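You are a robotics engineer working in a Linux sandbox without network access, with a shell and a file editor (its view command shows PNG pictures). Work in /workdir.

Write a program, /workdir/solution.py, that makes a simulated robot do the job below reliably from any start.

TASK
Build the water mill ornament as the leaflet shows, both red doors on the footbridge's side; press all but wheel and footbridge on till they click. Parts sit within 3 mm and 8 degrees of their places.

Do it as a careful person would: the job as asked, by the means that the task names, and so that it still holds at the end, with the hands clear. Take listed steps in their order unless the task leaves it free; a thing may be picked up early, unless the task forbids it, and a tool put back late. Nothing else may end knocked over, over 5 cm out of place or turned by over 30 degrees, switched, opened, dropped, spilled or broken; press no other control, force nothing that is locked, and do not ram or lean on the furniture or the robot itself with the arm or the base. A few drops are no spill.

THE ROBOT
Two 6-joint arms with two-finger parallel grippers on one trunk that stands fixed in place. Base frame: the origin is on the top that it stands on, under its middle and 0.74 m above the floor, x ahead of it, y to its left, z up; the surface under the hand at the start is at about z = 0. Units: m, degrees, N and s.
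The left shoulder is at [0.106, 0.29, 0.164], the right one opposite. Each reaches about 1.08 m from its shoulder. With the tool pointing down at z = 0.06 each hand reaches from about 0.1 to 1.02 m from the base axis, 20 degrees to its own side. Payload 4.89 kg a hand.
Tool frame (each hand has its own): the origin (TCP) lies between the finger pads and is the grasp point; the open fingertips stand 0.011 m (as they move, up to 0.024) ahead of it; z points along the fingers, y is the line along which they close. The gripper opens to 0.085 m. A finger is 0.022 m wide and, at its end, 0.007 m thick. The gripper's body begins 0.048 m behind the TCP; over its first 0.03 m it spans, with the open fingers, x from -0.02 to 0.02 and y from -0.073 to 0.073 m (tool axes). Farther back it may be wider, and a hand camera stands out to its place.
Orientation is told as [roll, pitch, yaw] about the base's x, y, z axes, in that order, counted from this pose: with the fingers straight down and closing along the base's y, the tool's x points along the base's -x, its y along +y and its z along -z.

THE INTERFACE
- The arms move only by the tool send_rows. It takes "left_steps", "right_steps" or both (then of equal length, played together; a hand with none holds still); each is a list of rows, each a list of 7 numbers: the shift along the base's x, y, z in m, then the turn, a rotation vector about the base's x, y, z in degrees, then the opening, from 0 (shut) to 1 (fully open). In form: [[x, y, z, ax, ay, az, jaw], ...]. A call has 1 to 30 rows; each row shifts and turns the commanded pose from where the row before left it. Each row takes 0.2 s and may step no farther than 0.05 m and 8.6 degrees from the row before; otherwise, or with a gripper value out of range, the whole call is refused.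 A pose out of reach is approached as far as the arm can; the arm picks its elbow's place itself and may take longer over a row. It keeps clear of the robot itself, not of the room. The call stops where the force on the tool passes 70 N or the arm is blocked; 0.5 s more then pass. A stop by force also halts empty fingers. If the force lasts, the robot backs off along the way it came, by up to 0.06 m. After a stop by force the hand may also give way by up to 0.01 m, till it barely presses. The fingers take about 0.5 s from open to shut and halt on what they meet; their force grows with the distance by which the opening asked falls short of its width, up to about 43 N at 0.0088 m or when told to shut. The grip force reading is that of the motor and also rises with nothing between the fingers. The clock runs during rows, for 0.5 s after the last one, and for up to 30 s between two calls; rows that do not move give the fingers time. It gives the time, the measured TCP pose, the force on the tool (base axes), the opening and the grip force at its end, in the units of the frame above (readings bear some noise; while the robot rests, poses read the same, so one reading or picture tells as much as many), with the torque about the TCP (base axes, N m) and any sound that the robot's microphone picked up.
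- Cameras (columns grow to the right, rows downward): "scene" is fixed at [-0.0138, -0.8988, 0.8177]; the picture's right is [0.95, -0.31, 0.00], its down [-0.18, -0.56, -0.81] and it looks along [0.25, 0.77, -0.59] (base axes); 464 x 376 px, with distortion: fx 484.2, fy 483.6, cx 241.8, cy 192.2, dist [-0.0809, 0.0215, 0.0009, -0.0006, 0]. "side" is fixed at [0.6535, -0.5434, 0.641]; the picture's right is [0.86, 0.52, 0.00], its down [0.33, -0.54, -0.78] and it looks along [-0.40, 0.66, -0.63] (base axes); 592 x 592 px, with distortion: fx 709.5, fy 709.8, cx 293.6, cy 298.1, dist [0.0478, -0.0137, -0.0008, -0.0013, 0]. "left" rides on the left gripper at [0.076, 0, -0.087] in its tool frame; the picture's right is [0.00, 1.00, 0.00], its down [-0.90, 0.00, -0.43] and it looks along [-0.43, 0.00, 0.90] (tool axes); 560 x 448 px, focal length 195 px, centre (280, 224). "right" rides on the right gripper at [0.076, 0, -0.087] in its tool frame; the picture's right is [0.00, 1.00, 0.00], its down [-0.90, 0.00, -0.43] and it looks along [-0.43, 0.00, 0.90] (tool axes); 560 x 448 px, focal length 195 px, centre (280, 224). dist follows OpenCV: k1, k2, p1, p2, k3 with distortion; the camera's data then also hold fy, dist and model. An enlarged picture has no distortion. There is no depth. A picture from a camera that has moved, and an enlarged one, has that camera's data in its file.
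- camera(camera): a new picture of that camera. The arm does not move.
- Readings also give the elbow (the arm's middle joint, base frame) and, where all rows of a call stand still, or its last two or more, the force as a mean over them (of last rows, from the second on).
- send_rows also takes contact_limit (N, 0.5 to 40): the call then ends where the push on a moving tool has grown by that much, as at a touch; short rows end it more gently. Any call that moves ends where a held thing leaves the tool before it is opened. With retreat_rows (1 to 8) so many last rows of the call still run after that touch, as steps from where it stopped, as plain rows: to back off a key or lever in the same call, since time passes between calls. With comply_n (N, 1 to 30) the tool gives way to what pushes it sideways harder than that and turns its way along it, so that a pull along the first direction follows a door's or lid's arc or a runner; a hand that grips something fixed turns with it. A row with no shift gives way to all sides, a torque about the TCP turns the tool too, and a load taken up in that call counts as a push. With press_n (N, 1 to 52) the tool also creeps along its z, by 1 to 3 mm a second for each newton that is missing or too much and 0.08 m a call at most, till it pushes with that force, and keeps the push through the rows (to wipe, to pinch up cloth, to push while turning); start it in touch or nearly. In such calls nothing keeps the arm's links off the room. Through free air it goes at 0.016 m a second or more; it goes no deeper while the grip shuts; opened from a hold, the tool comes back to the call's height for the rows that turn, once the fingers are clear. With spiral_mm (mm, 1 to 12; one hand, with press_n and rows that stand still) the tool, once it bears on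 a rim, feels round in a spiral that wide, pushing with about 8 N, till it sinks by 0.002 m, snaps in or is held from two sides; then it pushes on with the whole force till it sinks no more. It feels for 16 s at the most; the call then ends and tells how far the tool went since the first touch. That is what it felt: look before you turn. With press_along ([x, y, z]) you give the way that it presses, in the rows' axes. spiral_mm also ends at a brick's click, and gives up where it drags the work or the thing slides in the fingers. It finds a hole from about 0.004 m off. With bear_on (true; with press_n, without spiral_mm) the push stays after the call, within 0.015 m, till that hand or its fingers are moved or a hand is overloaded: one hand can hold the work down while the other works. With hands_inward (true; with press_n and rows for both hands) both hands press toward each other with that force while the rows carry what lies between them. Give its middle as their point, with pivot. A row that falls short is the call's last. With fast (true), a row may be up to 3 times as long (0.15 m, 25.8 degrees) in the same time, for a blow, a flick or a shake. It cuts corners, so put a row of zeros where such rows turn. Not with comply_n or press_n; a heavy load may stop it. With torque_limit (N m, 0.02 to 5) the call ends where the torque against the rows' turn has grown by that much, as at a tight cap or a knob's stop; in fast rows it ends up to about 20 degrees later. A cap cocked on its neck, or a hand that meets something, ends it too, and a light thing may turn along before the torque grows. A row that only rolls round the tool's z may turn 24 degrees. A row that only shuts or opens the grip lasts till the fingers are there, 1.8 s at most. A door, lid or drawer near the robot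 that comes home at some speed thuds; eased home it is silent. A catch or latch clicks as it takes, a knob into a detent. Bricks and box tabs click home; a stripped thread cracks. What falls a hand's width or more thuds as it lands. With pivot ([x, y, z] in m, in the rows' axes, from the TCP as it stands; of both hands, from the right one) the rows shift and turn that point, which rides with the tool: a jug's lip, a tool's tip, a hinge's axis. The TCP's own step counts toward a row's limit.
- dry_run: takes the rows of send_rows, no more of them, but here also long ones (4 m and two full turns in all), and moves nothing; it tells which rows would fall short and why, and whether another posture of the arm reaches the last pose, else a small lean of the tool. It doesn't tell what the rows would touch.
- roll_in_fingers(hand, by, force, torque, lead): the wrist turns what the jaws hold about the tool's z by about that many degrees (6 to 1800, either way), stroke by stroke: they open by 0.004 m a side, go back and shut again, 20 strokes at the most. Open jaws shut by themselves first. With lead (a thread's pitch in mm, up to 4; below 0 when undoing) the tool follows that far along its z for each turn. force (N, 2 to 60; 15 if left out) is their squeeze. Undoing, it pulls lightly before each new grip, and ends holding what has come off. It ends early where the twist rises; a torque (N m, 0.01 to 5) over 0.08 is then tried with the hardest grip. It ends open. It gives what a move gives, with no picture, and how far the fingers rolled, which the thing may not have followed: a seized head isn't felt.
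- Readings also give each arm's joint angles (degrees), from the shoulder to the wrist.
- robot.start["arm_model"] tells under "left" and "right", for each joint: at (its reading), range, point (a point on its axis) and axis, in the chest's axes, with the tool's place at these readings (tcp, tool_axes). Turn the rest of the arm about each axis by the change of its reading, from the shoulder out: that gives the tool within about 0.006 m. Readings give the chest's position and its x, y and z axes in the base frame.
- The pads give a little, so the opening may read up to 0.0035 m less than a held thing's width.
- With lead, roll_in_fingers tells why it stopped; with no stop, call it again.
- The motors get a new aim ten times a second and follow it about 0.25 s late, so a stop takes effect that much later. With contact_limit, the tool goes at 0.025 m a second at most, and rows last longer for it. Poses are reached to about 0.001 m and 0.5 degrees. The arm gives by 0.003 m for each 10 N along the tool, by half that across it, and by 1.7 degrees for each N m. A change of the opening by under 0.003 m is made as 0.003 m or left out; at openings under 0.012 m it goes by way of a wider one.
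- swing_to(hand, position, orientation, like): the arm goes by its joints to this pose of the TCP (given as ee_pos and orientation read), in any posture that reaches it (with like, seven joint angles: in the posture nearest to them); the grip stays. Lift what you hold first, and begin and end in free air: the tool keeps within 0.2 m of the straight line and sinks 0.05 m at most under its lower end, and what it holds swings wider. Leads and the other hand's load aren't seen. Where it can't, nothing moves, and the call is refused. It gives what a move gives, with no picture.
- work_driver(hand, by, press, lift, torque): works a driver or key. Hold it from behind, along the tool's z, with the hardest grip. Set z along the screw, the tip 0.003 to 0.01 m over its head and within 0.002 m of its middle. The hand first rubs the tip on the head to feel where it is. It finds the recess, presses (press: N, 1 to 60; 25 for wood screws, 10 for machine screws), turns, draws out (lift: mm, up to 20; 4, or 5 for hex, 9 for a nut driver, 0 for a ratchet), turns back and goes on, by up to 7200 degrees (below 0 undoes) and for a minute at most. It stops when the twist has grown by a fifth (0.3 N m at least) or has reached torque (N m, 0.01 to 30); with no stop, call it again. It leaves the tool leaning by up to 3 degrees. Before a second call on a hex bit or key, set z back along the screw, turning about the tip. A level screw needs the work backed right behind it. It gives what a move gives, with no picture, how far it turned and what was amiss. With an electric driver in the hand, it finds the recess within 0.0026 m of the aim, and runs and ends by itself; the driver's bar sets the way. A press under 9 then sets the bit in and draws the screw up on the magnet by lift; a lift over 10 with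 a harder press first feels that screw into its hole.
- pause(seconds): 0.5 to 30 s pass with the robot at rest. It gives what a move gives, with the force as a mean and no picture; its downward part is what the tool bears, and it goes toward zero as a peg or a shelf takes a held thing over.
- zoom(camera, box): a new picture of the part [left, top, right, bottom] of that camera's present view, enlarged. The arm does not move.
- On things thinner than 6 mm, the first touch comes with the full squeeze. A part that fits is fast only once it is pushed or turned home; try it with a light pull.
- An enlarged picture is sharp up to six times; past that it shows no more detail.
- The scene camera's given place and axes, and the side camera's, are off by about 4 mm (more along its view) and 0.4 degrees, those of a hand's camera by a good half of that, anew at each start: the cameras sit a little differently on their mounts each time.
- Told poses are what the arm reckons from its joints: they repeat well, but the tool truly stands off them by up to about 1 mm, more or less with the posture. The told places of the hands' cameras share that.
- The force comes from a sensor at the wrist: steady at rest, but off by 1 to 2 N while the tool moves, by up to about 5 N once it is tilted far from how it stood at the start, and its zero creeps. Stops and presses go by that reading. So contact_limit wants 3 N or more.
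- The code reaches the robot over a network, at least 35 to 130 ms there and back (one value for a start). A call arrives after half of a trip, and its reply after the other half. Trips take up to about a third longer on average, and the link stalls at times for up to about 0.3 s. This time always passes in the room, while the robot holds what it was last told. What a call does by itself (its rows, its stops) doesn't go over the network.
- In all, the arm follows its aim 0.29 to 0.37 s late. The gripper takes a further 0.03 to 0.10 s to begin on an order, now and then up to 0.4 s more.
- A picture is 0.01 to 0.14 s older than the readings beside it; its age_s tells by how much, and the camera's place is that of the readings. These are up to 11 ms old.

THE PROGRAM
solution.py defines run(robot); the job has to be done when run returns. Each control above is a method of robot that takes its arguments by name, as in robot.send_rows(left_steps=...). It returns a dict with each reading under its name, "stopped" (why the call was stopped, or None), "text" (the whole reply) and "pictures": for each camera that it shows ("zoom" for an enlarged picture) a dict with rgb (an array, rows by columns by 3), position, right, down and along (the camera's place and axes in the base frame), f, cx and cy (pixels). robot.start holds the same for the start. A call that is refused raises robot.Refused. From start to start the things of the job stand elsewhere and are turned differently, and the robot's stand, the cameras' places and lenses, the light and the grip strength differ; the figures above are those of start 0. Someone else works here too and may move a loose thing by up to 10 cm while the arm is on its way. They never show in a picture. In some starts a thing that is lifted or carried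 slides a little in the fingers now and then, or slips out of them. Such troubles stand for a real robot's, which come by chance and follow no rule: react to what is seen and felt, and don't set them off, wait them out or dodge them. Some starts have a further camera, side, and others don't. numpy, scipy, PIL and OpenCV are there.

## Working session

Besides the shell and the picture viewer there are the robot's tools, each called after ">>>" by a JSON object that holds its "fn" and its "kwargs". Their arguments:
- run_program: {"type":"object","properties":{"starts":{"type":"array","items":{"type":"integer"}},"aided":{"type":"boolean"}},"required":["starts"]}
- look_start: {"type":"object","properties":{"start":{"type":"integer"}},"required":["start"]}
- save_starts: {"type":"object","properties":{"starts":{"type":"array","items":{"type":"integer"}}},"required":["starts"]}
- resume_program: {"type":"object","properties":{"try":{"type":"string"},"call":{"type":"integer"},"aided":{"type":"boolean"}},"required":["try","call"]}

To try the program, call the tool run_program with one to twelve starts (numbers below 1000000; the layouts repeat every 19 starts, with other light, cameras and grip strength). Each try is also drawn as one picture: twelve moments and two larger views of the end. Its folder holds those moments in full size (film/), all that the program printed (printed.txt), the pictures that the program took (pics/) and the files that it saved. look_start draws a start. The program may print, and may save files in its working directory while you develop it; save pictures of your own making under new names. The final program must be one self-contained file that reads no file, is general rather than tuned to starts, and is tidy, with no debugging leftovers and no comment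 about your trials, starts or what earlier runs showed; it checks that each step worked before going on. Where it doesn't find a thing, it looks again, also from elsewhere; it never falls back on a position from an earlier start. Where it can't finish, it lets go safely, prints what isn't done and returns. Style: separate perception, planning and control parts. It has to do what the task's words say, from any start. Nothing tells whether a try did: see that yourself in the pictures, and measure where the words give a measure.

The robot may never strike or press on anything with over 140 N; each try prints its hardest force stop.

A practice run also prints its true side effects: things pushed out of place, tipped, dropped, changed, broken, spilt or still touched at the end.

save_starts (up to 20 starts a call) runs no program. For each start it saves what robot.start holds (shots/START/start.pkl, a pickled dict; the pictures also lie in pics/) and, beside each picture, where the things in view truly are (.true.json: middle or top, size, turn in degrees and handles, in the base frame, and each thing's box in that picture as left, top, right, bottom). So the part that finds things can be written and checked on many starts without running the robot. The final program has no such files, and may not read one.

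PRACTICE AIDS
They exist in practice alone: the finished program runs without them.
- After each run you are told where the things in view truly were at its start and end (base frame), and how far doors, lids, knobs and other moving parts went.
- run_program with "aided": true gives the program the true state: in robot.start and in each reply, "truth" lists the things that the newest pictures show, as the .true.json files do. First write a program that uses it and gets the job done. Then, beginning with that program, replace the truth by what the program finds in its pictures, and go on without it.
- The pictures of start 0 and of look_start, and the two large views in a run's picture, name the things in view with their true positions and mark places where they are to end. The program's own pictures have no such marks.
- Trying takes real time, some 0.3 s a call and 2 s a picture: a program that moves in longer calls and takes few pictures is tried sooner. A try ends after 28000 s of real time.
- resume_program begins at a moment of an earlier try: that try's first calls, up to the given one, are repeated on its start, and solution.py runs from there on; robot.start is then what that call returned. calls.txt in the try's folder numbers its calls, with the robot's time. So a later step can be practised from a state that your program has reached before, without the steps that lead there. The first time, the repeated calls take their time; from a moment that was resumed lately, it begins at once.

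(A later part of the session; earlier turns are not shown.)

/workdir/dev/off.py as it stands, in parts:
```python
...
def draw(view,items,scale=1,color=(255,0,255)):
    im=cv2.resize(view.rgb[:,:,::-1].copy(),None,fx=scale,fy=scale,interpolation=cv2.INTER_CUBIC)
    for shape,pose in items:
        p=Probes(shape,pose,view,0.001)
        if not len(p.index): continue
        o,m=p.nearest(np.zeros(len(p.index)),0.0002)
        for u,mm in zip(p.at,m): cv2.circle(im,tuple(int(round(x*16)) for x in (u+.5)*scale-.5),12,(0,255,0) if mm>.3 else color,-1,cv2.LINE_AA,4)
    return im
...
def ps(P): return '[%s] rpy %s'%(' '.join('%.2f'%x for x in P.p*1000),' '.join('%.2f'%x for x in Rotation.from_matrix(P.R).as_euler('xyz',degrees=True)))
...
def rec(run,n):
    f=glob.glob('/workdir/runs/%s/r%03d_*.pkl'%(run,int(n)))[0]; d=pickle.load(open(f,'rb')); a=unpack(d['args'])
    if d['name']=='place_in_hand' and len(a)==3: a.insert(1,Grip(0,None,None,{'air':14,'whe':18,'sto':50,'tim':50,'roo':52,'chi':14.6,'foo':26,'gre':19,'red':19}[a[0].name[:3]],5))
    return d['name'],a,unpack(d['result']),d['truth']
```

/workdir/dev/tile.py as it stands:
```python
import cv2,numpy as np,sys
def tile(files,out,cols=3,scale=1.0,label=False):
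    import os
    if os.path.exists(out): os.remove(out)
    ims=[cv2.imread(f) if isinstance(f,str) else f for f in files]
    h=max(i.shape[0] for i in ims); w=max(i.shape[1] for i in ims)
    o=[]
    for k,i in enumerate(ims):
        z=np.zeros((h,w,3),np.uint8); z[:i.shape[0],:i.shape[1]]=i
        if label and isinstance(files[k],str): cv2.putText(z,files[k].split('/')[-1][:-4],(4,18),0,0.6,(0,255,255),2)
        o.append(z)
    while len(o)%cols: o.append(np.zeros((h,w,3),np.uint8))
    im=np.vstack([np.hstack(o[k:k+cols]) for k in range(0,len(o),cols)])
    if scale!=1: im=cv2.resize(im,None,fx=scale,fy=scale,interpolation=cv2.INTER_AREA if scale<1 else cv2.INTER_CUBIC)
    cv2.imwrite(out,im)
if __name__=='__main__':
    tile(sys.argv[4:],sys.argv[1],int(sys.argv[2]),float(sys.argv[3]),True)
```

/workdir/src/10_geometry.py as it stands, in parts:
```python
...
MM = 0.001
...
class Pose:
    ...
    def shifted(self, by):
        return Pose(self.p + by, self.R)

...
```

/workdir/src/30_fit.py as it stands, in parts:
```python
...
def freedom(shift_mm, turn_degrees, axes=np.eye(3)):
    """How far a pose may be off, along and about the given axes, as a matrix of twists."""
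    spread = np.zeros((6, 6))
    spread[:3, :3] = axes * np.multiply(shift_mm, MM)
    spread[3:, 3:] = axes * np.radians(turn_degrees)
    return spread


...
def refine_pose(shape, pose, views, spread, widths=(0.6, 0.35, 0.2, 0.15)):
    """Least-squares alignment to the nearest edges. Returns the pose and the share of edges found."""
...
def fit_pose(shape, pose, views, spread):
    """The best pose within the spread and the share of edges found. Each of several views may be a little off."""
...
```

```bash
cd /workdir; for s in 1 6 18 56; do echo == $s; grep -h "plant" runs/025_start$s/log.txt | grep "identify\|MOVE\|place_in\|pinpoint" | cut -c1-200; done
```

```text
== 1
550/1129 #85 identify green plant n2 [345.3 -168.4 20.7|97.9 6.4 48.6] sure=True d[-2.8 -2.8 2.2|-10.8 12.1 5.4] sh0.25 ag0.80 T-err[-0.8 -1.   0.3] tilt97 yaw51.0 1.5s
550/1129 MOVE green plant right cost 7.8 lean 45/52 w19 gap5.0 tip [ 0.15 -1.31 10.51] to [402.8 -122.3 9.0|0.0 0.0 0.0]
556/1149 #86 pinpoint green plant d[0.6 -0.8 -0.0|-0.0 -0.0 0.9] sh0.39 ag0.75 T-err[ 0.2 -1.3  0.3] tilt97 yaw51.0 0.1s
566/1174 #87 place_in_hand green plant d[0.0 0.0 0.0|0.0 0.0 0.0] sh0.28 ag0.68 T-err[0.1 2.  1.9] tilt2 yaw-9.0 0.3s
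576/1194 #88 identify green plant n2 [403.2 -122.2 9.0|0.0 0.1 0.7] sure=True d[0.4 0.1 0.0|0.0 0.1 0.7] sh0.14 ag0.70 T-err[-0.2  0.8  0. ] tilt0 yaw-9.0 1.8s
576/1194 MOVE green plant right cost 4.4 lean 15/15 w19 gap5.0 tip [-4.32 -0.    8.32] to [293.3 -35.4 27.0|0.0 0.0 62.3]
582/1210 #89 pinpoint green plant d[0.1 -0.4 -0.0|-0.0 0.0 0.0] sh0.47 ag0.59 T-err[-0.2  0.4  0. ] tilt0 yaw-9.0 0.1s
592/1240 #90 place_in_hand green plant d[0.0 0.0 0.0|0.0 0.0 0.0] sh0.20 ag0.55 T-err[ 0.2  0.4 -0.2] tilt1 yaw52.0 0.1s
615/1284 #92 identify green plant n2 [294.1 -35.5 27.0|-0.0 0.0 53.8] sure=True d[0.3 -0.2 0.0|-0.0 -0.0 -8.5] sh0.17 ag0.84 T-err[-0.6 -0.1 -1. ] tilt0 yaw50.0 7.5s
615/1284 MOVE green plant right cost 3.9 lean 15/15 w19 gap5.0 tip [-2.39  0.    7.81] to [293.8 -35.3 27.0|-0.0 0.0 62.2]
621/1310 #93 pinpoint green plant d[-0.2 -0.6 0.0|-0.0 0.0 -0.0] sh0.33 ag0.85 T-err[-0.8 -0.7 -1. ] tilt0 yaw50.0 0.1s
629/1323 #94 place_in_hand green plant d[0.0 0.0 0.0|0.0 0.0 0.0] sh0.18 ag0.52 T-err[ 0.5 -0.1 -0.9] tilt0 yaw58.0 0.1s
659/1374 #98 identify red plant n2 [440.0 -319.4 20.7|97.9 7.4 -147.4] sure=True d[-1.0 -1.4 0.7|5.3 -9.2 -0.6] sh0.38 ag0.79 T-err[0.3 0.2 0.3] tilt98 yaw-146.0 1.4s
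659/1374 MOVE red plant right cost 7.7 lean 45/53 w19 gap5.0 tip [ 0.17 -1.31 10.51] to [386.7 -221.8 9.0|0.0 0.0 -150.0]
664/1390 #99 pinpoint red plant d[-0.3 0.5 -0.0|0.0 0.0 1.4] sh0.47 ag0.77 T-err[-0.7  0.2  0.3] tilt98 yaw-146.0 0.1s
674/1413 #100 place_in_hand red plant d[-1.2 1.1 -2.7|2.1 1.8 -0.4] sh0.37 ag0.61 T-err[-0.5 -0.  -2.6] tilt2 yaw-156.0 0.3s
683/1433 #101 identify red plant n2 [387.5 -222.4 9.0|-0.0 0.0 -148.5] sure=True d[0.8 -0.6 -0.0|0.0 -0.0 1.5] sh0.21 ag0.73 T-err[ 0.1  0.3 -0. ] tilt0 yaw-156.0 5.2s
683/1433 MOVE red plant right cost 4.0 lean 15/15 w19 gap5.0 tip [ 2.39 -0.    7.81] to [183.7 -207.6 27.0|0.0 0.0 -117.7]
688/1450 #102 pinpoint red plant d[-0.3 0.0 -0.0|0.0 -0.0 -0.0] sh0.54 ag0.67 T-err[-0.2  0.3 -0. ] tilt0 yaw-156.0 0.1s
697/1469 #103 place_in_hand red plant d[0.0 0.0 0.0|0.0 0.0 0.0] sh0.17 ag0.52 T-err[-0.   0.4 -0.4] tilt0 yaw-126.0 0.1s
717/1502 #105 identify red plant n2 [182.7 -206.8 27.0|-0.0 -0.0 -116.1] sure=True d[-0.2 -0.0 0.0|-0.0 0.0 2.0] sh0.11 ag0.42 T-err[ 0.5 -0.3 -1. ] tilt0 yaw-127.0 1.9s
721/1513 #106 pinpoint red plant d[-0.2 -0.0 0.0|-0.0 0.0 -0.1] sh0.28 ag0.64 T-err[ 0.3 -0.3 -1. ] tilt0 yaw-127.0 0.1s
== 6
412/794 #63 identify green plant n2 [342.2 -172.9 20.7|-98.0 -9.4 -1.9] sure=True d[0.3 2.2 1.5|12.0 164.7 -20.4] sh0.20 ag0.82 T-err[-0.2  0.6  0.4] tilt97 yaw176.0 1.5s
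413/801 MOVE green plant right cost 7.8 lean 45/52 w19 gap5.0 tip [-0.22  1.3  10.51] to [450.3 39.3 9.0|0.0 0.0 0.0]
418/816 #64 pinpoint green plant d[0.0 -1.0 0.0|0.0 -0.0 -1.2] sh0.56 ag0.82 T-err[ 0.7 -0.5  0.4] tilt97 yaw176.0 0.1s
427/836 #65 place_in_hand green plant d[0.0 0.0 0.0|0.0 0.0 0.0] sh0.26 ag0.75 T-err[ 0.3  0.8 -1.1] tilt1 yaw178.0 0.2s
440/859 #66 identify green plant n2 [449.1 38.4 9.0|0.0 -0.0 -176.1] sure=True d[-1.3 -0.8 0.0|-0.0 -0.0 -176.1] sh0.26 ag0.65 T-err[-0.4 -0.6  0. ] tilt0 yaw177.0 1.2s
440/859 MOVE green plant right cost 4.1 lean 15/15 w19 gap5.0 tip [-2.39 -0.    7.81] to [268.2 93.7 27.0|0.0 0.0 89.9]
445/872 #67 pinpoint green plant d[0.6 0.7 -0.0|0.0 -0.0 0.0] sh0.47 ag0.57 T-err[0.2 0.1 0. ] tilt0 yaw177.0 0.1s
454/892 #68 place_in_hand green plant d[0.0 0.0 0.0|0.0 0.0 0.0] sh0.23 ag0.74 T-err[-0.3  0.1 -0.4] tilt0 yaw83.0 0.1s
477/926 #70 identify green plant n2 [267.1 94.0 27.0|0.0 0.0 84.0] sure=True d[-1.1 0.0 0.0|-0.0 0.0 -5.8] sh0.27 ag0.85 T-err[-0.8 -0.5 -1. ] tilt0 yaw79.0 1.9s
482/941 #71 pinpoint green plant d[0.3 0.9 0.0|-0.0 0.0 -0.2] sh0.43 ag0.77 T-err[-0.6  0.4 -1. ] tilt0 yaw79.0 0.1s
502/975 #74 identify red plant n2 [351.0 -35.1 20.7|97.9 1.5 68.3] sure=True d[-0.4 1.0 1.2|-6.5 3.0 0.4] sh0.56 ag0.88 T-err[ 0.  -0.1  0.3] tilt98 yaw69.0 1.8s
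502/975 MOVE red plant right cost 7.8 lean 45/52 w19 gap5.0 tip [ 0.03 -1.32 10.51] to [450.9 -1.6 9.0|0.0 0.0 150.0]
508/995 #75 pinpoint red plant d[-0.9 0.5 0.0|0.0 0.0 -0.0] sh0.44 ag0.87 T-err[-0.9  0.4  0.3] tilt98 yaw69.0 0.1s
518/1029 #76 place_in_hand red plant d[0.0 0.0 0.0|0.0 0.0 0.0] sh0.22 ag0.75 T-err[ 0.2  0.4 -0.6] tilt0 yaw145.0 0.3s
531/1052 #77 identify red plant n2 [450.5 -2.6 9.0|0.0 -0.0 153.0] sure=True d[-0.4 -1.0 -0.0|0.0 0.0 3.0] sh0.14 ag0.77 T-err[-0.9 -0.4 -0. ] tilt0 yaw146.0 1.4s
531/1052 MOVE red plant right cost 4.0 lean 15/15 w19 gap5.0 tip [-2.39  0.    7.81] to [249.5 -110.0 27.0|0.0 0.0 89.8]
538/1074 #78 pinpoint red plant d[0.1 0.5 -0.0|0.0 0.0 -0.1] sh0.57 ag0.72 T-err[-0.8  0.1 -0. ] tilt0 yaw146.0 0.1s
547/1093 #79 place_in_hand red plant d[0.0 0.0 0.0|0.0 0.0 0.0] sh0.16 ag0.59 T-err[-0.1  0.  -0. ] tilt0 yaw83.0 0.1s
565/1116 #81 place_in_hand red plant d[0.0 0.0 0.0|0.0 0.0 0.0] sh0.16 ag0.60 T-err[ 0.1  0.1 -0.5] tilt0 yaw83.0 0.1s
590/1157 #83 identify red plant n2 [250.0 -110.4 27.0|-0.0 -0.0 92.6] sure=True d[0.5 1.5 -0.0|0.0 -0.0 2.9] sh0.13 ag0.48 T-err[-0.1 -0.9 -1. ] tilt0 yaw81.0 6.5s
594/1175 #84 pinpoint red plant d[-0.0 -0.3 0.0|-0.0 0.0 -0.1] sh0.40 ag0.43 T-err[-0.1 -1.2 -1. ] tilt0 yaw81.0 0.1s
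== 18
449/901 #71 identify green plant n2 [319.5 12.2 20.7|97.9 7.5 89.3] sure=True d[0.1 1.0 2.3|-16.1 2.2 -0.0] sh0.25 ag0.75 T-err[ 1.1 -1.5  0.3] tilt97 yaw92.0 5.2s
449/901 MOVE green plant left cost 1.6 lean 0/15 w19 gap5.0 tip [ 0.39 -2.9   9.39] to [348.6 -10.9 20.7|97.9 -7.4 141.5]
455/925 #72 pinpoint green plant d[-0.3 -0.2 -0.0|0.0 -0.0 2.3] sh0.32 ag0.92 T-err[ 0.8 -0.1  0.3] tilt97 yaw92.0 0.1s
463/940 #73 place_in_hand green plant d[0.0 0.0 0.0|0.0 0.0 0.0] sh0.10 ag0.83 T-err[ 0.4  0.5 -0.2] tilt96 yaw142.0 0.1s
478/969 #74 identify green plant n2 [347.6 -10.3 20.7|97.9 -3.5 138.0] sure=True d[-1.0 0.6 0.0|-2.5 -3.1 -3.5] sh0.30 ag0.76 T-err[ 0.8 -1.   0.4] tilt98 yaw142.0 5.2s
478/969 MOVE green plant left cost 8.5 lean 38/60 w19 gap5.0 tip [-0.12 -2.   12.46] to [371.2 20.1 9.0|0.0 0.0 0.0]
483/987 #75 pinpoint green plant d[0.5 -0.0 -0.0|0.0 -0.0 1.1] sh0.36 ag0.80 T-err[ 0.8 -0.6  0.4] tilt98 yaw142.0 0.1s
493/1016 #76 place_in_hand green plant d[0.0 0.0 0.0|0.0 0.0 0.0] sh0.20 ag0.72 T-err[-0.5  0.3  0.1] tilt1 yaw-11.0 0.2s
506/1041 #77 identify green plant n2 [370.3 20.9 9.0|-0.0 -0.0 -1.4] sure=True d[-0.9 0.8 -0.0|-0.0 -0.0 -1.4] sh0.08 ag0.69 T-err[ 0.7  0.9 -0. ] tilt0 yaw-11.0 6.9s
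506/1041 MOVE green plant left cost 4.1 lean 15/15 w19 gap5.0 tip [-2.39 -0.    7.81] to [223.8 99.2 27.0|0.0 0.0 90.1]
512/1068 #78 pinpoint green plant d[0.4 -0.5 -0.0|0.0 0.0 0.0] sh0.36 ag0.54 T-err[ 1.1  0.4 -0. ] tilt0 yaw-11.0 0.1s
521/1089 #79 place_in_hand green plant d[0.0 0.0 0.0|0.0 0.0 0.0] sh0.10 ag0.73 T-err[ 0.7 -0.4 -0.1] tilt0 yaw81.0 0.1s
547/1130 #83 identify red plant n2 [360.9 -147.1 20.7|97.9 0.4 75.2] sure=True d[-0.3 2.2 2.1|-8.1 4.1 -2.6] sh0.22 ag0.73 T-err[ 0.4 -1.6  0.3] tilt99 yaw79.0 5.6s
547/1130 MOVE red plant left cost 1.4 lean 0/8 w19 gap5.0 tip [ 0.02 -2.93  9.39] to [356.6 36.5 20.7|97.9 -7.4 21.5]
554/1156 #84 pinpoint red plant d[-0.2 -0.3 -0.0|0.0 -0.0 0.5] sh0.31 ag0.68 T-err[ 0.2 -1.6  0.3] tilt99 yaw79.0 0.1s
564/1187 #85 place_in_hand red plant d[0.0 0.0 0.0|0.0 0.0 0.0] sh0.09 ag0.77 T-err[-0.7 -0.3  0. ] tilt99 yaw24.0 0.1s
577/1218 #86 identify red plant n2 [357.0 37.6 20.7|97.9 7.5 22.1] sure=True d[0.4 1.1 0.0|-5.5 13.8 0.6] sh0.32 ag0.78 T-err[-1.7 -0.3  0.3] tilt98 yaw24.0 7.1s
577/1218 MOVE red plant left cost 7.8 lean 45/52 w19 gap5.0 tip [ 0.17 -1.31 10.51] to [371.1 41.2 9.0|0.0 0.0 -30.0]
583/1247 #87 pinpoint red plant d[-0.1 0.1 -0.0|0.0 -0.0 2.4] sh0.34 ag0.84 T-err[-0.3  0.4  0.3] tilt98 yaw24.0 0.1s
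593/1270 #88 place_in_hand red plant d[0.0 0.0 0.0|0.0 0.0 0.0] sh0.14 ag0.52 T-err[ 0.6 -0.7  0.1] tilt1 yaw-35.0 0.3s
603/1291 #89 identify red plant n2 [370.9 41.4 9.0|0.0 -0.1 -25.4] sure=True d[-0.2 0.2 0.0|-0.0 -0.1 4.6] sh0.10 ag0.74 T-err[0.3 0.2 0. ] tilt0 yaw-35.0 6.5s
603/1291 MOVE red plant left cost 4.0 lean 15/15 w19 gap5.0 tip [-2.39 -0.    7.81] to [207.3 -104.7 27.0|0.0 0.0 -89.9]
608/1312 #90 pinpoint red plant d[0.5 -0.4 0.0|-0.0 0.0 -1.9] sh0.55 ag0.67 T-err[ 0.8 -0.2  0. ] tilt0 yaw-35.0 0.1s
617/1330 #91 place_in_hand red plant d[0.0 0.0 0.0|0.0 0.0 0.0] sh0.10 ag0.35 T-err[0.9 0.4 0.6] tilt0 yaw-97.0 0.1s
635/1362 #93 identify red plant n2 [206.6 -104.8 27.0|0.0 0.0 -89.0] sure=True d[-0.1 -0.4 -0.0|0.1 -0.0 0.9] sh0.08 ag0.59 T-err[ 0.5 -0.4 -1. ] tilt0 yaw-97.0 5.4s
639/1376 #94 pinpoint red plant d[0.3 -0.1 0.0|-0.0 0.0 0.1] sh0.35 ag0.45 T-err[ 0.9 -0.4 -1. ] tilt0 yaw-97.0 0.0s
== 56
520/1056 #84 identify green plant n2 [318.6 12.7 20.7|97.9 7.4 89.5] sure=True d[-0.5 0.0 2.4|-16.0 2.8 0.1] sh0.25 ag0.72 T-err[ 0.3 -0.8  0.3] tilt97 yaw92.0 1.6s
520/1056 MOVE green plant left cost 1.6 lean 0/15 w19 gap5.0 tip [ 0.38 -2.91  9.39] to [347.9 8.7 20.7|97.9 -7.4 141.5]
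527/1076 #85 pinpoint green plant d[-0.3 -0.4 -0.0|0.0 -0.0 1.0] sh0.30 ag0.84 T-err[-0.  -0.5  0.3] tilt97 yaw92.0 0.1s
535/1092 #86 place_in_hand green plant d[0.0 0.0 0.0|0.0 0.0 0.0] sh0.04 ag0.81 T-err[-0.8  0.2 -0.4] tilt97 yaw142.0 0.1s
549/1118 #87 identify green plant n2 [346.7 9.7 20.7|97.8 -1.5 138.5] sure=True d[-1.2 1.0 0.0|-3.8 -4.6 -3.0] sh0.33 ag0.71 T-err[ 0.8 -0.9  0.4] tilt98 yaw142.0 2.0s
549/1118 MOVE green plant left cost 8.5 lean 38/60 w19 gap5.0 tip [-0.05 -2.   12.46] to [370.6 39.7 9.0|0.0 0.0 0.0]
554/1131 #88 pinpoint green plant d[0.6 0.6 -0.0|0.0 -0.0 1.4] sh0.41 ag0.76 T-err[0.7 0.2 0.4] tilt98 yaw142.0 0.1s
563/1158 #89 place_in_hand green plant d[0.0 0.0 0.0|0.0 0.0 0.0] sh0.23 ag0.69 T-err[-0.5 -0.3  0.9] tilt1 yaw-9.0 0.2s
573/1179 #90 identify green plant n2 [369.9 40.9 9.0|0.1 0.0 0.2] sure=True d[-0.7 1.3 -0.0|0.1 0.0 0.2] sh0.26 ag0.68 T-err[-0.6  0.9 -0. ] tilt0 yaw-10.0 6.4s
573/1179 MOVE green plant left cost 4.1 lean 15/15 w19 gap5.0 tip [-2.39  0.    7.81] to [223.6 99.4 27.0|0.0 0.0 90.1]
580/1205 #91 pinpoint green plant d[0.3 -0.8 -0.0|0.0 0.0 -0.0] sh0.38 ag0.40 T-err[-0.4  0.1 -0. ] tilt0 yaw-10.0 0.1s
589/1226 #92 place_in_hand green plant d[0.0 0.0 0.0|0.0 0.0 0.0] sh0.15 ag0.71 T-err[ 0.2  0.1 -0.7] tilt0 yaw80.0 0.1s
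616/1268 #96 identify red plant n2 [360.3 -147.3 20.7|97.9 2.4 76.2] sure=True d[0.1 0.1 1.4|-7.4 3.5 -1.3] sh0.23 ag0.77 T-err[-0.1 -1.2  0.4] tilt99 yaw79.0 1.1s
616/1268 MOVE red plant left cost 1.4 lean 0/10 w19 gap5.0 tip [ 0.12 -2.93  9.39] to [356.2 35.6 20.7|97.9 -7.4 21.5]
622/1288 #97 pinpoint red plant d[0.2 -0.1 0.0|0.0 0.0 0.7] sh0.33 ag0.83 T-err[ 0.2 -0.9  0.4] tilt99 yaw79.0 0.1s
632/1318 #98 place_in_hand red plant d[0.0 0.0 0.0|0.0 0.0 0.0] sh0.20 ag0.80 T-err[-0.2 -1.2  0.9] tilt99 yaw23.0 0.2s
649/1353 #99 identify red plant n2 [356.1 36.4 20.7|97.8 3.5 23.3] sure=True d[-0.1 0.8 -0.0|-4.2 10.1 1.9] sh0.47 ag0.86 T-err[-0.4 -0.   0.3] tilt98 yaw24.0 1.2s
649/1353 MOVE red plant left cost 7.8 lean 45/52 w19 gap5.0 tip [ 0.08 -1.32 10.51] to [370.9 40.1 9.0|0.0 0.0 0.0]
655/1376 #100 pinpoint red plant d[0.6 -0.3 -0.0|-0.0 -0.0 0.4] sh0.36 ag0.80 T-err[ 0.4 -0.2  0.3] tilt98 yaw24.0 0.1s
665/1398 #101 place_in_hand red plant d[0.0 0.0 0.0|0.0 0.0 0.0] sh0.30 ag0.59 T-err[ 0.2 -0.7  0.5] tilt0 yaw-3.0 0.3s
678/1422 #102 identify red plant n2 None sure=False None  T[0.379, -0.031, 0.015] 5.4s
693/1450 #106 identify red plant n2 [376.3 7.4 20.7|97.9 9.4 4.3] sure=True d[-4.8 -0.4 9.6|12.9 18.7 4.2] sh0.18 ag0.85 T-err[-0.3 -0.1  0.3] tilt98 yaw5.0 1.4s
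693/1450 MOVE red plant left cost 7.8 lean 38/60 w19 gap5.0 tip [ 0.4  -2.4  12.21] to [371.4 20.4 9.0|0.0 0.0 -30.0]
698/1467 #107 pinpoint red plant d[-0.5 -0.4 -0.0|-0.0 -0.0 0.7] sh0.36 ag0.78 T-err[-0.3 -0.5  0.3] tilt98 yaw5.0 0.1s
706/1486 #108 place_in_hand red plant d[0.0 0.0 0.0|0.0 0.0 0.0] sh0.15 ag0.60 T-err[ 0.  -0.9  0.2] tilt1 yaw-28.0 0.3s
719/1511 #109 identify red plant n2 [372.5 20.2 9.0|-0.0 0.0 -21.2] sure=True d[1.2 -0.1 0.0|-0.0 0.1 8.8] sh0.23 ag0.78 T-err[1.  0.1 0. ] tilt0 yaw-28.0 7.1s
719/1511 MOVE red plant left cost 4.0 lean 15/15 w19 gap5.0 tip [2.39 0.   7.81] to [206.8 -104.1 27.0|0.0 0.0 -90.0]
726/1535 #110 pinpoint red plant d[-0.7 -0.4 -0.0|0.0 0.0 0.0] sh0.46 ag0.73 T-err[ 0.4 -0.4  0. ] tilt0 yaw-28.0 0.0s
736/1564 #111 place_in_hand red plant d[0.0 0.0 0.0|0.0 0.0 0.0] sh0.12 ag0.61 T-err[-0.3 -0.4 -0.3] tilt0 yaw-97.0 0.1s
754/1587 #113 place_in_hand red plant d[-0.3 1.9 -4.0|3.9 -0.1 0.2] sh0.18 ag0.61 T-err[ 0.1  6.3 -4. ] tilt15 yaw-104.0 0.1s
769/1613 #115 identify red plant n2 [206.6 -104.2 27.0|0.0 0.0 -83.6] sure=True d[0.7 2.3 -0.0|0.0 -0.0 6.5] sh0.20 ag0.66 T-err[-0.3  0.3 -1. ] tilt0 yaw-90.0 6.5s
769/1613 MOVE red plant left cost 3.9 lean 15/15 w19 gap5.0 tip [2.39 0.   7.81] to [205.9 -106.5 27.0|0.0 0.0 -90.1]
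774/1629 #116 pinpoint red plant d[-0.1 -0.7 0.0|0.0 -0.0 -0.0] sh0.55 ag0.73 T-err[-0.4 -0.4 -1. ] tilt0 yaw-90.0 0.1s
782/1641 #117 place_in_hand red plant d[0.0 0.0 0.0|0.0 0.0 0.0] sh0.25 ag0.65 T-err[-0.   0.6 -1. ] tilt0 yaw-96.0 0.1s
805/1676 #119 identify red plant n2 [206.6 -104.0 27.0|-0.0 0.0 -99.6] sure=True d[0.5 2.4 0.0|0.0 0.0 -9.9] sh0.28 ag0.60 T-err[-0.5  0.5 -1. ] tilt0 yaw-106.0 5.8s
805/1676 MOVE red plant left cost 3.9 lean 15/15 w19 gap5.0 tip [2.39 0.   7.81] to [206.1 -106.4 27.0|0.0 0.0 -89.7]
810/1692 #120 pinpoint red plant d[-0.3 -0.4 0.0|0.0 -0.0 -0.0] sh0.56 ag0.69 T-err[-0.8  0.  -1. ] tilt0 yaw-106.0 0.1s
819/1705 #121 place_in_hand red plant d[0.0 0.0 0.0|0.0 0.0 0.0] sh0.17 ag0.67 T-err[ 0.1 -0.3 -1.7] tilt0 yaw-96.0 0.1s
840/1732 #123 place_in_hand red plant d[-0.3 2.4 -3.5|4.5 0.4 -0.5] sh0.26 ag0.68 T-err[-0.6  4.3 -4.8] tilt9 yaw-99.0 0.1s
859/1766 #125 identify red plant n2 [206.8 -104.5 27.0|0.0 0.0 -96.1] sure=True d[0.9 2.3 0.0|0.0 -0.0 -6.0] sh0.17 ag0.61 T-err[-0.3  1.  -1. ] tilt0 yaw-103.0 6.2s
859/1766 MOVE red plant left cost 3.9 lean 15/15 w19 gap5.0 tip [ 2.39 -0.    7.81] to [205.9 -106.8 27.0|0.0 0.0 -90.0]
864/1783 #126 pinpoint red plant d[-0.3 -0.7 0.0|-0.0 -0.0 -0.0] sh0.56 ag0.69 T-err[-0.6  0.3 -1. ] tilt0 yaw-103.0 0.0s
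872/1795 #127 place_in_hand red plant d[0.0 0.0 0.0|0.0 0.0 0.0] sh0.13 ag0.69 T-err[ 0.1 -0.7 -1.1] tilt1 yaw-101.0 0.1s
895/1830 #129 identify red plant n2 [206.6 -104.1 27.0|0.0 0.1 -87.7] sure=True d[0.4 2.4 0.0|0.1 -0.0 2.4] sh0.34 ag0.65 T-err[-0.4  0.3 -1. ] tilt0 yaw-93.0 5.0s
899/1846 #130 pinpoint red plant d[-0.1 -0.7 0.0|-0.0 -0.0 0.0] sh0.34 ag0.62 T-err[-0.4 -0.3 -1. ] tilt0 yaw-93.0 0.0s
```

```bash
cd /workdir; grep -v "feel False\|revise  \|trim" runs/025_start56/log.txt | awk '/MOVE footbridge/{f=1} f' | grep -v "plant" | cut -c1-190 | head -90; echo; grep -v "feel False\|revise  \|trim" runs/025_start12/log.txt | grep "stone storey" | cut -c1-200 | head -5
```

```text
374/734 MOVE footbridge left cost 1.8 lean 0/0 w26 gap5.0 tip [-0.   0.  15.6] to [180.4 -35.9 27.0|0.0 0.0 -89.9]
379/749 #61 pinpoint footbridge d[-0.6 0.1 0.0|-0.0 0.0 -0.0] sh0.54 ag0.83 T-err[-0.3 -0.  -0.8] tilt0 yaw2.0 0.1s
383/758    shut 0.026 46.9 F [0.  0.2 0.5]
385/765    ! ['stopped in row 19 (left hand): the held thing left the tool; the commanded pose is now the measured one']
385/765 SETBACK the left hand did not get there: stopped in row 19 (left hand): the held thing left the tool; the commanded pose is now the measured one @ move < travel < hover < insert < ca
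390/769 #63 revise footbridge:[227.5 -113.4 39.1|90.4 -0.8 -2.8] T-err[ 1.  -0.6 -0.9] tilt90 yaw-3.0 1.3s
394/776 #64 identify base n2 [222.6 -2.4 9.0|0.0 0.0 -89.9] sure=True d[0.2 0.5 -0.0|0.0 -0.0 0.1] sh0.30 ag0.70 T-err[ 4.1 -0.1 -0. ] tilt0 yaw-90.0 1.9s
398/784 #65 identify footbridge n2 [226.5 -113.3 39.9|90.0 0.0 -2.9] sure=True d[-0.9 0.1 0.7|-0.3 0.9 -0.1] sh0.28 ag0.73 T-err[ 0.1 -0.4 -0.1] tilt90 yaw-3.0 8.6s
398/784    plan 4.7s
398/784 MOVE footbridge left cost 2.9 lean 0/0 w64 gap5.0 tip [ 0.  -9.   5.2] to [370.9 129.4 21.9|90.0 0.0 0.0]
403/808 #66 pinpoint footbridge d[-0.6 0.0 -0.0|-0.0 -0.0 0.0] sh0.47 ag0.59 T-err[-0.5 -0.4 -0.1] tilt90 yaw-3.0 0.1s
407/816    shut 0.064 46.8 F [ 0.2  0.3 -0.1]
412/827 #67 place_in_hand footbridge d[0.0 0.0 0.0|0.0 0.0 0.0] sh0.16 ag0.26 T-err[-0.2 -0.1 -0.9] tilt90 yaw0.0 0.3s
416/832    feel True off [ 4.3  -1.27 23.39] F [-0.1  0.1  2.9] 
416/832 SETBACK something lies where the footbridge was to go @ set_down < carry_out < g < make_move < build_in
421/837 #69 revise footbridge:[368.7 159.9 21.1|86.1 0.3 49.8] T-err[ 0.7  0.9 -0.3] tilt90 yaw51.0 0.9s
425/844 #70 identify base n2 [222.8 -2.1 9.0|0.0 0.1 -89.9] sure=True d[0.2 0.3 -0.0|0.1 -0.0 -0.0] sh0.31 ag0.70 T-err[ 4.3  0.1 -0. ] tilt0 yaw-90.0 2.2s
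431/855 #71 identify footbridge n2 [367.9 159.1 21.9|90.0 0.0 50.7] sure=True d[-0.8 -0.7 0.8|2.7 2.8 0.9] sh0.25 ag0.58 T-err[ 0.   0.3 -0.1] tilt90 yaw51.0 6.0s
431/855    plan 7.6s
431/855 MOVE footbridge left cost 2.9 lean 0/0 w64 gap5.0 tip [ 0.  -9.   5.2] to [326.2 188.8 21.9|90.0 0.0 30.0]
436/879 #72 pinpoint footbridge d[-0.8 0.1 -0.0|-0.0 -0.0 -0.0] sh0.49 ag0.03 T-err[-0.8  0.4 -0.1] tilt90 yaw51.0 0.1s
440/888    shut 0.064 46.3 F [0.6 0.7 0.1]
444/892 #73 place_in_hand footbridge d[0.0 0.0 0.0|0.0 0.0 0.0] sh0.34 ag-0.16 T-err[-0.5 -0.  -0.5] tilt90 yaw30.0 0.2s
448/900    feel True off [-0.13 -0.01  2.9 ] F [0.6 0.5 0.8] 0.001
456/914 #74 identify footbridge n2 [326.3 187.8 21.9|90.0 0.0 30.1] sure=True d[0.1 -1.0 -0.0|-0.0 -0.0 0.1] sh0.33 ag0.55 T-err[-0.1 -0.1 -0.1] tilt90 yaw30.0 8.5s
456/914 MOVE footbridge left cost 7.4 lean 45/45 w64 gap5.0 tip [0.   6.15 9.69] to [330.8 180.9 9.0|0.0 0.0 -30.0]
461/934 #75 pinpoint footbridge d[-0.0 0.6 0.0|-0.0 -0.0 -0.1] sh0.44 ag0.82 T-err[-0.1  0.5 -0.1] tilt90 yaw30.0 0.1s
465/943    shut 0.064 46.9 F [-4.9  0.3  2.3]
471/960 #76 place_in_hand footbridge d[0.0 0.0 0.0|0.0 0.0 0.0] sh0.21 ag-0.21 T-err[-0.3 -0.2 -0.1] tilt0 yaw-30.0 0.2s
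475/967    feel True off [0.26 0.12 3.65] F [ 1.2  0.6 -2.4] 0.001
483/983 #77 identify footbridge n2 [330.8 181.1 9.0|0.0 -0.0 -29.8] sure=True d[-0.1 0.3 0.0|-0.0 -0.0 0.2] sh0.28 ag0.72 T-err[-0.2  0.1 -0.8] tilt0 yaw-30.0 1.6s
483/983 MOVE footbridge left cost 1.8 lean 0/0 w26 gap5.0 tip [-0.   0.  15.6] to [180.8 -35.2 27.0|0.0 0.0 90.1]
488/995 #78 pinpoint footbridge d[0.6 0.4 0.0|-0.0 -0.0 -0.1] sh0.54 ag0.83 T-err[ 0.4  0.5 -0.8] tilt0 yaw-30.0 0.1s
492/1004    shut 0.026 47.1 F [0.7 0.4 0. ]
497/1018 #79 place_in_hand footbridge d[0.0 0.0 0.0|0.0 0.0 0.0] sh0.21 ag0.82 T-err[-0.6 -0.4 -0.1] tilt1 yaw90.0 0.1s
498/1018 #80 pinpoint base d[-1.0 -0.4 0.0|0.0 0.0 -0.0] sh0.33 ag0.52 T-err[ 3.3 -0.3  0. ] tilt0 yaw-90.0 0.2s
503/1028    feel True off [0.31 0.55 3.52] F [ 0.2  0.2 -0.2] 0.001
509/1040 #81 identify footbridge n2 [180.1 -34.9 27.0|-0.0 -0.0 90.0] sure=True d[0.3 0.7 -0.0|0.0 -0.0 -0.0] sh0.37 ag0.81 T-err[ 0.1  0.1 -0.8] tilt0 yaw90.0 1.7s
509/1040    seated True d[0.3 0.7 -0.0|-0.0 -0.0 180.0]
531/1085    shut 0.0185 47.0 F [0.3 0.2 0.2]
541/1101    feel True off [0.11 0.15 3.23] F [-1.9  0.4  0.8] 0.001
558/1140    shut 0.0187 47.3 F [-0.2  0.9 -2.3]
567/1165    feel True off [-0.37  0.54  4.43] F [ 3.   0.1 -3.8] 0.001
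584/1213    shut 0.0187 46.4 F [-0.7  0.6  0.4]
590/1226 #93 pinpoint base d[1.4 0.4 -0.0|-0.0 -0.0 0.2] sh0.33 ag0.57 T-err[ 4.6  0.1 -0. ] tilt0 yaw-90.0 0.2s
598/1238    feel True off [0.14 0.11 4.2 ] F [ 1.3 -0.2 -0.7] 0.001
601/1243    ! ['heard: snap']
602/1244    press (10, 16, 22)  n3 d[-0.3 0.1 -1.5|-0.5 -0.3 0.3] F [ 1.3 -2.7  3.6]
626/1297    shut 0.0187 47.1 F [0.  0.3 0. ]
639/1328    feel True off [-0.01 -0.01  3.75] F [0.4 0.1 0.6] 0.001
660/1386    shut 0.0187 46.9 F [-5.   0.8  1.6]
667/1401    ! ['stopped in row 6 (left hand): the held thing left the tool; the commanded pose is now the measured one']
687/1439 #105 identify base n2 [222.9 -2.1 9.0|0.1 0.0 -90.0] sure=True d[-0.3 0.1 0.0|0.0 -0.1 -0.2] sh0.33 ag0.65 T-err[4.4 0.2 0. ] tilt0 yaw-90.0 1.9s
702/1476    shut 0.0187 46.9 F [-3.3  0.5  2.2]
713/1496    feel True off [ 0.19 -0.24  3.55] F [ 1.8  0.8 -4. ] 0.001
730/1544    shut 0.0187 47.0 F [ 1.2 -0.1 -0.3]
737/1564 #112 pinpoint base d[-0.6 -2.5 0.0|-0.0 -0.0 -0.4] sh0.29 ag0.35 T-err[ 3.7 -2.3  0. ] tilt0 yaw-90.0 0.1s
741/1571    feel True off [ 0.08 -0.04 11.88] F [ 1.1  0.5 -0.9] 0.001
746/1578    press (5, 6, 6, 7)  n4 d[0.1 -0.1 -0.1|-0.1 -0.1 0.0] F [1.  0.7 1.7]
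750/1584    press (10, 16, 22)  n3 d[-0.3 -1.4 -2.4|-0.0 -0.2 -0.0] F [3.  0.5 2.9]
755/1587 #114 pinpoint base d[-0.1 -0.0 -0.0|0.0 -0.0 0.3] sh0.30 ag0.33 T-err[ 3.6 -2.3 -0. ] tilt0 yaw-90.0 0.2s
759/1596    feel True off [0.05 0.11 4.8 ] F [ 1.4  0.7 -1.2] 0.001
763/1601    press (10, 16, 22)  n3 d[0.1 0.8 -3.7|-0.7 -0.3 0.1] F [ 3.4 -2.6  2.2]
769/1613    seated False d[0.7 2.3 -0.0|0.0 -0.0 6.5]
778/1638    shut 0.0187 47.0 F [ 1.2  0.1 -0.9]
783/1641 #118 pinpoint base d[-0.4 0.3 -0.0|0.0 -0.0 0.3] sh0.29 ag0.41 T-err[ 3.2 -2.  -0. ] tilt0 yaw-90.0 0.2s
789/1651    feel True off [-0.51  0.66 11.  ] F [ 1.2  0.  -0.8] 0.001
794/1658    press (5, 6, 6, 7)  n4 d[0.1 -0.2 0.0|0.0 -0.1 0.0] F [0.4 1.1 4.1]
798/1664    press (10, 16, 22)  n3 d[1.0 -0.4 -7.6|0.7 0.6 0.0] F [3.7 0.7 3. ]
805/1676    seated False d[0.5 2.4 0.0|0.0 0.0 -9.9]
815/1701    shut 0.0187 46.7 F [ 1.   0.3 -0.7]
820/1705 #122 pinpoint base d[0.4 -0.5 -0.0|0.0 -0.0 -0.2] sh0.29 ag0.37 T-err[ 3.6 -2.6 -0. ] tilt0 yaw-90.0 0.2s
827/1715    feel True off [ 0.93 -0.08 10.42] F [ 1.  -0.2 -0.3] 0.001
832/1723    press (5, 6, 6, 7)  n4 d[0.1 -0.1 0.0|0.0 -0.1 0.0] F [0.4 0.6 1.7]
836/1728    press (10, 16, 22)  n3 d[-0.6 -0.8 -1.2|0.0 -0.3 0.1] F [ 2.1 -0.5  3.2]
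841/1732 #124 pinpoint base d[-0.1 0.0 -0.0|0.0 -0.0 -0.1] sh0.30 ag0.39 T-err[ 3.5 -1.5 -0. ] tilt0 yaw-90.0 0.2s
846/1741    feel True off [-0.31  0.18  5.98] F [ 1.8 -0.1 -1.1] 0.001
851/1748    press (5, 6, 6, 7)  n4 d[0.1 -0.3 0.0|0.3 -0.2 -0.0] F [0.6 0.2 3.5]
852/1754    ! ['the left tool went since the first touch: [0.0004, 0.0031, -0.0066]', 'stopped in row 4 (left hand): it sank and bears again, or is held from two sides; the commanded pose is
853/1756    press [8] {'spiral_mm': 2.5} n1 d[0.3 2.9 -6.7|-0.5 -0.4 0.0] F [1.4 0.6 1.7]
859/1766    seated False d[0.9 2.3 0.0|0.0 -0.0 -6.0]
868/1792    shut 0.0187 46.4 F [ 0.6  0.4 -0.8]
873/1795 #128 pinpoint base d[0.3 0.2 -0.0|0.0 -0.0 -0.0] sh0.31 ag0.37 T-err[ 3.8 -1.3 -0. ] tilt0 yaw-90.0 0.2s
880/1806    feel True off [ 0.3  -0.24 10.6 ] F [ 1.1 -0.1 -0.8] 0.001
885/1813    press (5, 6, 6, 7)  n4 d[0.1 -0.2 0.0|0.0 0.0 0.0] F [0.5 0.3 1.7]
889/1819    press (10, 16, 22)  n3 d[-0.3 -0.7 -4.9|0.2 -0.1 0.0] F [1.9 3.7 1.5]
895/1830    seated True d[0.4 2.4 0.0|0.1 -0.0 2.4]
903/1855    feel True off [0.03 0.01 4.01] F [-0.1  0.7  0.9] 0.001
906/1860    ! ['heard: snap']
907/1861    ! ['stopped in row 4 (left hand): the held thing left the tool; the commanded pose is now the measured one']

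20/42 #3 revise wheel rest:[183.1 -167.5 8.4|1.0 -2.3 -3.0] T-err[ 1.2  0.2 -0.6] tilt0 yaw-93.0 air stone:[290.0 13.5 15.9|77.9 -52.3 96.6] T-err[ 0.8 -0.1  1.3] tilt90 yaw90.0 wheel:[181.2 -169.2 46
125/244 #20 identify stone storey n2 [120.5 238.0 7.2|-5.2 -11.6 21.3] sure=True d[4.4 -3.2 7.3|-25.3 0.9 169.6] sh0.48 ag0.87 T-err[-0.4 -0.8  0.1] tilt13 yaw21.0 5.9s
125/244 SETBACK no way to take the stone storey @ make_room < next_move < g < <lambda> < make_move
138/291 #24 identify stone storey n2 [120.7 237.9 7.0|-5.2 -11.6 21.4] sure=True d[0.2 -0.2 -0.2|-0.0 -0.0 0.1] sh0.46 ag0.84 T-err[-0.2 -0.9 -0. ] tilt13 yaw21.0 1.1s
138/291 SETBACK no way to take the stone storey @ make_room < next_move < g < <lambda> < make_move
```

```bash
cd /workdir; grep -v "feel False\|revise  \|trim" runs/025_start56/log.txt | tail -32 | cut -c1-190; sed -n 20,60p dev/off.py; ls view | head -50
```

```text
899/1846 #130 pinpoint red plant d[-0.1 -0.7 0.0|-0.0 -0.0 0.0] sh0.34 ag0.62 T-err[-0.4 -0.3 -1. ] tilt0 yaw-93.0 0.0s
903/1855    feel True off [0.03 0.01 4.01] F [-0.1  0.7  0.9] 0.001
906/1860    ! ['heard: snap']
907/1861    ! ['stopped in row 4 (left hand): the held thing left the tool; the commanded pose is now the measured one']
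907/1861    press (15, 25, 35, 45, 52)  n3 d[-0.4 1.5 -1.1|0.3 0.1 0.5] F [-0.5  1.4  6.8]
918/1877 #133 identify wheel n2 [241.2 -32.0 60.3|0.2 -4.2 -90.2] sure=True d[0.9 2.6 -0.5|-4.2 -0.2 -0.2] sh0.38 ag0.73 T-err[ 0.2  0.  -0.7] tilt0 yaw-90.0 1.1s
918/1877    seated False d[0.9 2.6 -0.5|-4.2 -0.2 -0.2]
918/1877 MOVE wheel left cost 1.1 lean 0/0 w18 gap5.0 tip [0. 0. 9.] to [240.3 -34.6 60.8|0.0 0.0 -90.0]
923/1886 #134 pinpoint wheel d[-0.5 -0.4 -0.0|-0.0 0.0 0.3] sh0.37 ag0.80 T-err[-0.4 -0.4 -0.7] tilt0 yaw-90.0 0.1s
927/1895    shut 0.018 47.1 F [-0.2  0.3 -0.2]
932/1905 #135 place_in_hand wheel d[0.0 0.0 0.0|0.0 0.0 0.0] sh0.32 ag0.51 T-err[-0.3  0.5 -0.8] tilt0 yaw-90.0 0.2s
933/1905 #136 pinpoint base d[0.3 -0.1 0.0|-0.0 -0.0 0.1] sh0.29 ag0.47 T-err[ 4.1 -1.4  0. ] tilt0 yaw-90.0 0.2s
940/1916    feel True off [0.28 0.8  5.94] F [-0.3  1.1  0.3] 0.001
942/1918    press (5, 6, 6, 7)  n1 d[0.1 0.3 -3.3|-0.0 -0.1 0.0] F [-0.6  1.2  2.8]
948/1929 #137 identify wheel n2 [240.9 -33.2 60.6|0.1 -0.6 -90.0] sure=True d[0.3 1.4 -0.2|-0.6 -0.1 -0.1] sh0.38 ag0.76 T-err[-0.1  0.8 -0.4] tilt0 yaw-90.0 1.6s
948/1929    seated True d[0.3 1.4 -0.2|-0.6 -0.1 -0.1]
952/1936 #138 identify footbridge n2 [180.2 -35.4 27.0|0.0 0.0 90.0] sure=True d[-0.4 2.3 0.0|0.0 0.0 179.9] sh0.34 ag0.76 T-err[ 0.2  0.6 -0.8] tilt0 yaw90.0 2.4s
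952/1936    seated False d[-0.4 2.3 0.0|0.0 0.0 179.9]
952/1936 MOVE footbridge left cost 1.7 lean 0/0 w26 gap5.0 tip [-0.   0.  15.6] to [180.6 -37.7 27.0|-0.0 0.0 90.1]
957/1949 #139 pinpoint footbridge d[-0.3 -0.3 0.0|0.0 0.0 0.0] sh0.43 ag0.89 T-err[-0.1  0.3 -0.8] tilt0 yaw90.0 0.1s
961/1958    shut 0.026 46.9 F [0.3 0.3 0.1]
963/1962    ! ['stopped in row 8 (left hand): the held thing left the tool; the commanded pose is now the measured one']
963/1962 SETBACK the left hand did not get there: stopped in row 8 (left hand): the held thing left the tool; the commanded pose is now the measured one @ move < travel < hover < insert < ca
968/1966 #141 revise footbridge:[181.1 -35.8 26.7|-0.8 0.7 -90.2] T-err[ 1.2  0.1 -1.1] tilt0 yaw90.0 0.8s
972/1973 #142 identify base n2 [222.9 -3.0 9.0|0.0 0.1 -90.1] sure=True d[0.3 1.7 0.0|0.1 -0.0 -0.1] sh0.26 ag0.66 T-err[4.4 0.2 0. ] tilt0 yaw-90.0 2.0s
976/1980 #143 identify footbridge n2 [180.2 -35.9 27.0|-0.0 0.0 -90.1] sure=True d[-0.9 -0.1 0.3|-0.7 -0.8 0.2] sh0.49 ag0.78 T-err[ 0.2  0.1 -0.8] tilt0 yaw90.0 1.7s
976/1980    seated True d[-0.6 0.1 -0.0|0.0 0.0 0.0]
985/1991 #146 identify wheel n2 [241.1 -33.5 60.4|0.2 -2.2 -90.3] sure=True d[0.3 -0.4 -0.4|-2.2 -0.2 -0.2] sh0.35 ag0.75 T-err[ 0.1  0.5 -0.6] tilt0 yaw-90.0 1.0s
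985/1991    seated True d[0.3 -0.4 -0.4|-2.2 -0.2 -0.2]
989/1998 #147 identify footbridge n2 [180.3 -35.6 27.0|0.0 0.0 -90.1] sure=True d[-0.5 0.4 -0.0|0.0 -0.0 -0.0] sh0.32 ag0.76 T-err[ 0.3  0.4 -0.8] tilt0 yaw90.0 1.7s
989/1998    seated True d[-0.5 0.4 -0.0|0.0 -0.0 -0.0]
990/2004 END cpu 276
    # picture resampled on the plane through the axis that faces the camera, and on the near mantle line
    e=P.inverse()(v.camera.p); u=unit(e*[1,1,0]); w=np.cross(EZ,u)
    z=np.arange(-3,L+3,0.04); s=np.arange(-r-2,r+2,0.04)
    Z,S=np.meshgrid(z,s); H=np.sqrt(np.maximum(r*r-S*S,0))
    pts=P((Z[...,None]*EZ+S[...,None]*w+H[...,None]*u)*MM)
    im=sample(v.rgb,v.pixels(pts))[:,:,::-1].copy(); im=np.clip(im*1.5,0,255).astype(np.uint8)
    for k in range(-2,int(L)+3):
        x=int((k+3)/0.04); cv2.line(im,(x,0),(x,14 if k%5 else 30),(0,255,255),1)
        cv2.line(im,(x,im.shape[0]//2-4),(x,im.shape[0]//2+4),(0,255,255),1)
    for k in (-r,r): y=int((k+r+2)/0.04); cv2.line(im,(0,y),(60,y),(0,255,255),1); cv2.line(im,(im.shape[1]-60,y),(im.shape[1],y),(0,255,255),1)
    return im
PARTS={p.name:p for p in [BASE,WHEEL_REST]+STEPS}
def unpack(x):
    k,d=x
    if k=='View':
        pic=dict(d,rgb=cv2.imdecode(d['jpg'],1)[:,:,::-1].copy())
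        return View(pic,unpack(d['tool']),unpack(d['mount']),d['tint'],[(PARTS[n].shape if n in PARTS else gripper_shape(85 if n is None else n),unpack(P)) for n,P in d['screens']])
    if k=='Pose': return Pose(*d)
    if k=='Grip': return Grip(d[0],unpack(d[1]),unpack(d[2]),d[3],d[4])
    if k=='Part': return PARTS[d]
    if k=='Scene':
        sc=Scene(); sc.board=unpack(d['board']); sc.leaflet=unpack(d['leaflet']); sc.clutter=[(Shape([Solid(c/MM)],spacing=6.0),Pose()) for c in d['clutter']]
        sc.poses=Whereabouts({PARTS[n]:unpack(P) for n,P in d['poses'].items()}); sc.built=[PARTS[n] for n in d['built']]; sc.clicked={PARTS[n] for n in d['clicked']}; return sc
    if k=='list': return [unpack(y) for y in d]
    return d
def rec(run,n):
    f=glob.glob('/workdir/runs/%s/r%03d_*.pkl'%(run,int(n)))[0]; d=pickle.load(open(f,'rb')); a=unpack(d['args'])
    if d['name']=='place_in_hand' and len(a)==3: a.insert(1,Grip(0,None,None,{'air':14,'whe':18,'sto':50,'tim':50,'roo':52,'chi':14.6,'foo':26,'gre':19,'red':19}[a[0].name[:3]],5))
    return d['name'],a,unpack(d['result']),d['truth']
a.png
b.png
c.png
s0.png
s1.png
s2.png
s3.png
side_0.png
side_12.png
side_18.png
side_6.png
```

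```bash
cd /workdir/dev; export OMP_NUM_THREADS=1; cat > q9.py <<'E'
from off import *
n,(part,P,v),r,t=rec('025_start56',112)
print(ps(P),ps(r),ps(v.tool),len(v.screens),v.f)
spread = freedom((1.5, 1.5, 0.01), (0.01, 0.01, 0.8))
near, far = refine_pose(part.shape, P, [v], spread), fit_pose(part.shape, P, [v], spread)
print(ps(near[0]),near[1],ps(far[0]),far[1])
for dy in np.arange(-3.5,2.1,0.5):
    print(dy,[round(refine_pose(part.shape,P.shifted(np.array([dx,dy,0])*MM),[v],freedom(.02,.02),(0.15,))[1],2) for dx in (-1.5,-1,-.5,0,.5,1)])
tile([draw(v,[(part.shape,near[0])],2),draw(v,[(part.shape,r)],2)],'../view/a.png',2)
E
python3 q9.py
```

```text
[222.82 -2.07 9.00] rpy 0.00 0.00 -89.99 [222.19 -4.54 9.02] rpy 0.00 -0.01 -90.39 [207.70 -103.30 94.90] rpy 179.60 -15.10 -90.00 11 347.1
[222.49 -2.13 9.00] rpy -0.00 -0.00 -90.13 0.19476341975548192 [222.32 -4.54 8.98] rpy -0.01 0.01 -90.51 0.28357829387611
-3.5 [0.12, 0.17, 0.15, 0.12, 0.12, 0.11]
-3.0 [0.2, 0.21, 0.23, 0.19, 0.15, 0.11]
-2.5 [0.27, 0.28, 0.25, 0.17, 0.11, 0.1]
-2.0 [0.17, 0.24, 0.21, 0.11, 0.08, 0.07]
-1.5 [0.11, 0.16, 0.17, 0.14, 0.14, 0.11]
-1.0 [0.18, 0.19, 0.2, 0.17, 0.14, 0.15]
-0.5 [0.17, 0.17, 0.18, 0.17, 0.13, 0.13]
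0.0 [0.17, 0.19, 0.2, 0.2, 0.17, 0.13]
0.5 [0.15, 0.12, 0.12, 0.12, 0.12, 0.11]
1.0 [0.07, 0.04, 0.05, 0.06, 0.05, 0.07]
1.5 [0.05, 0.03, 0.05, 0.08, 0.08, 0.07]
2.0 [0.07, 0.07, 0.1, 0.13, 0.12, 0.09]
```

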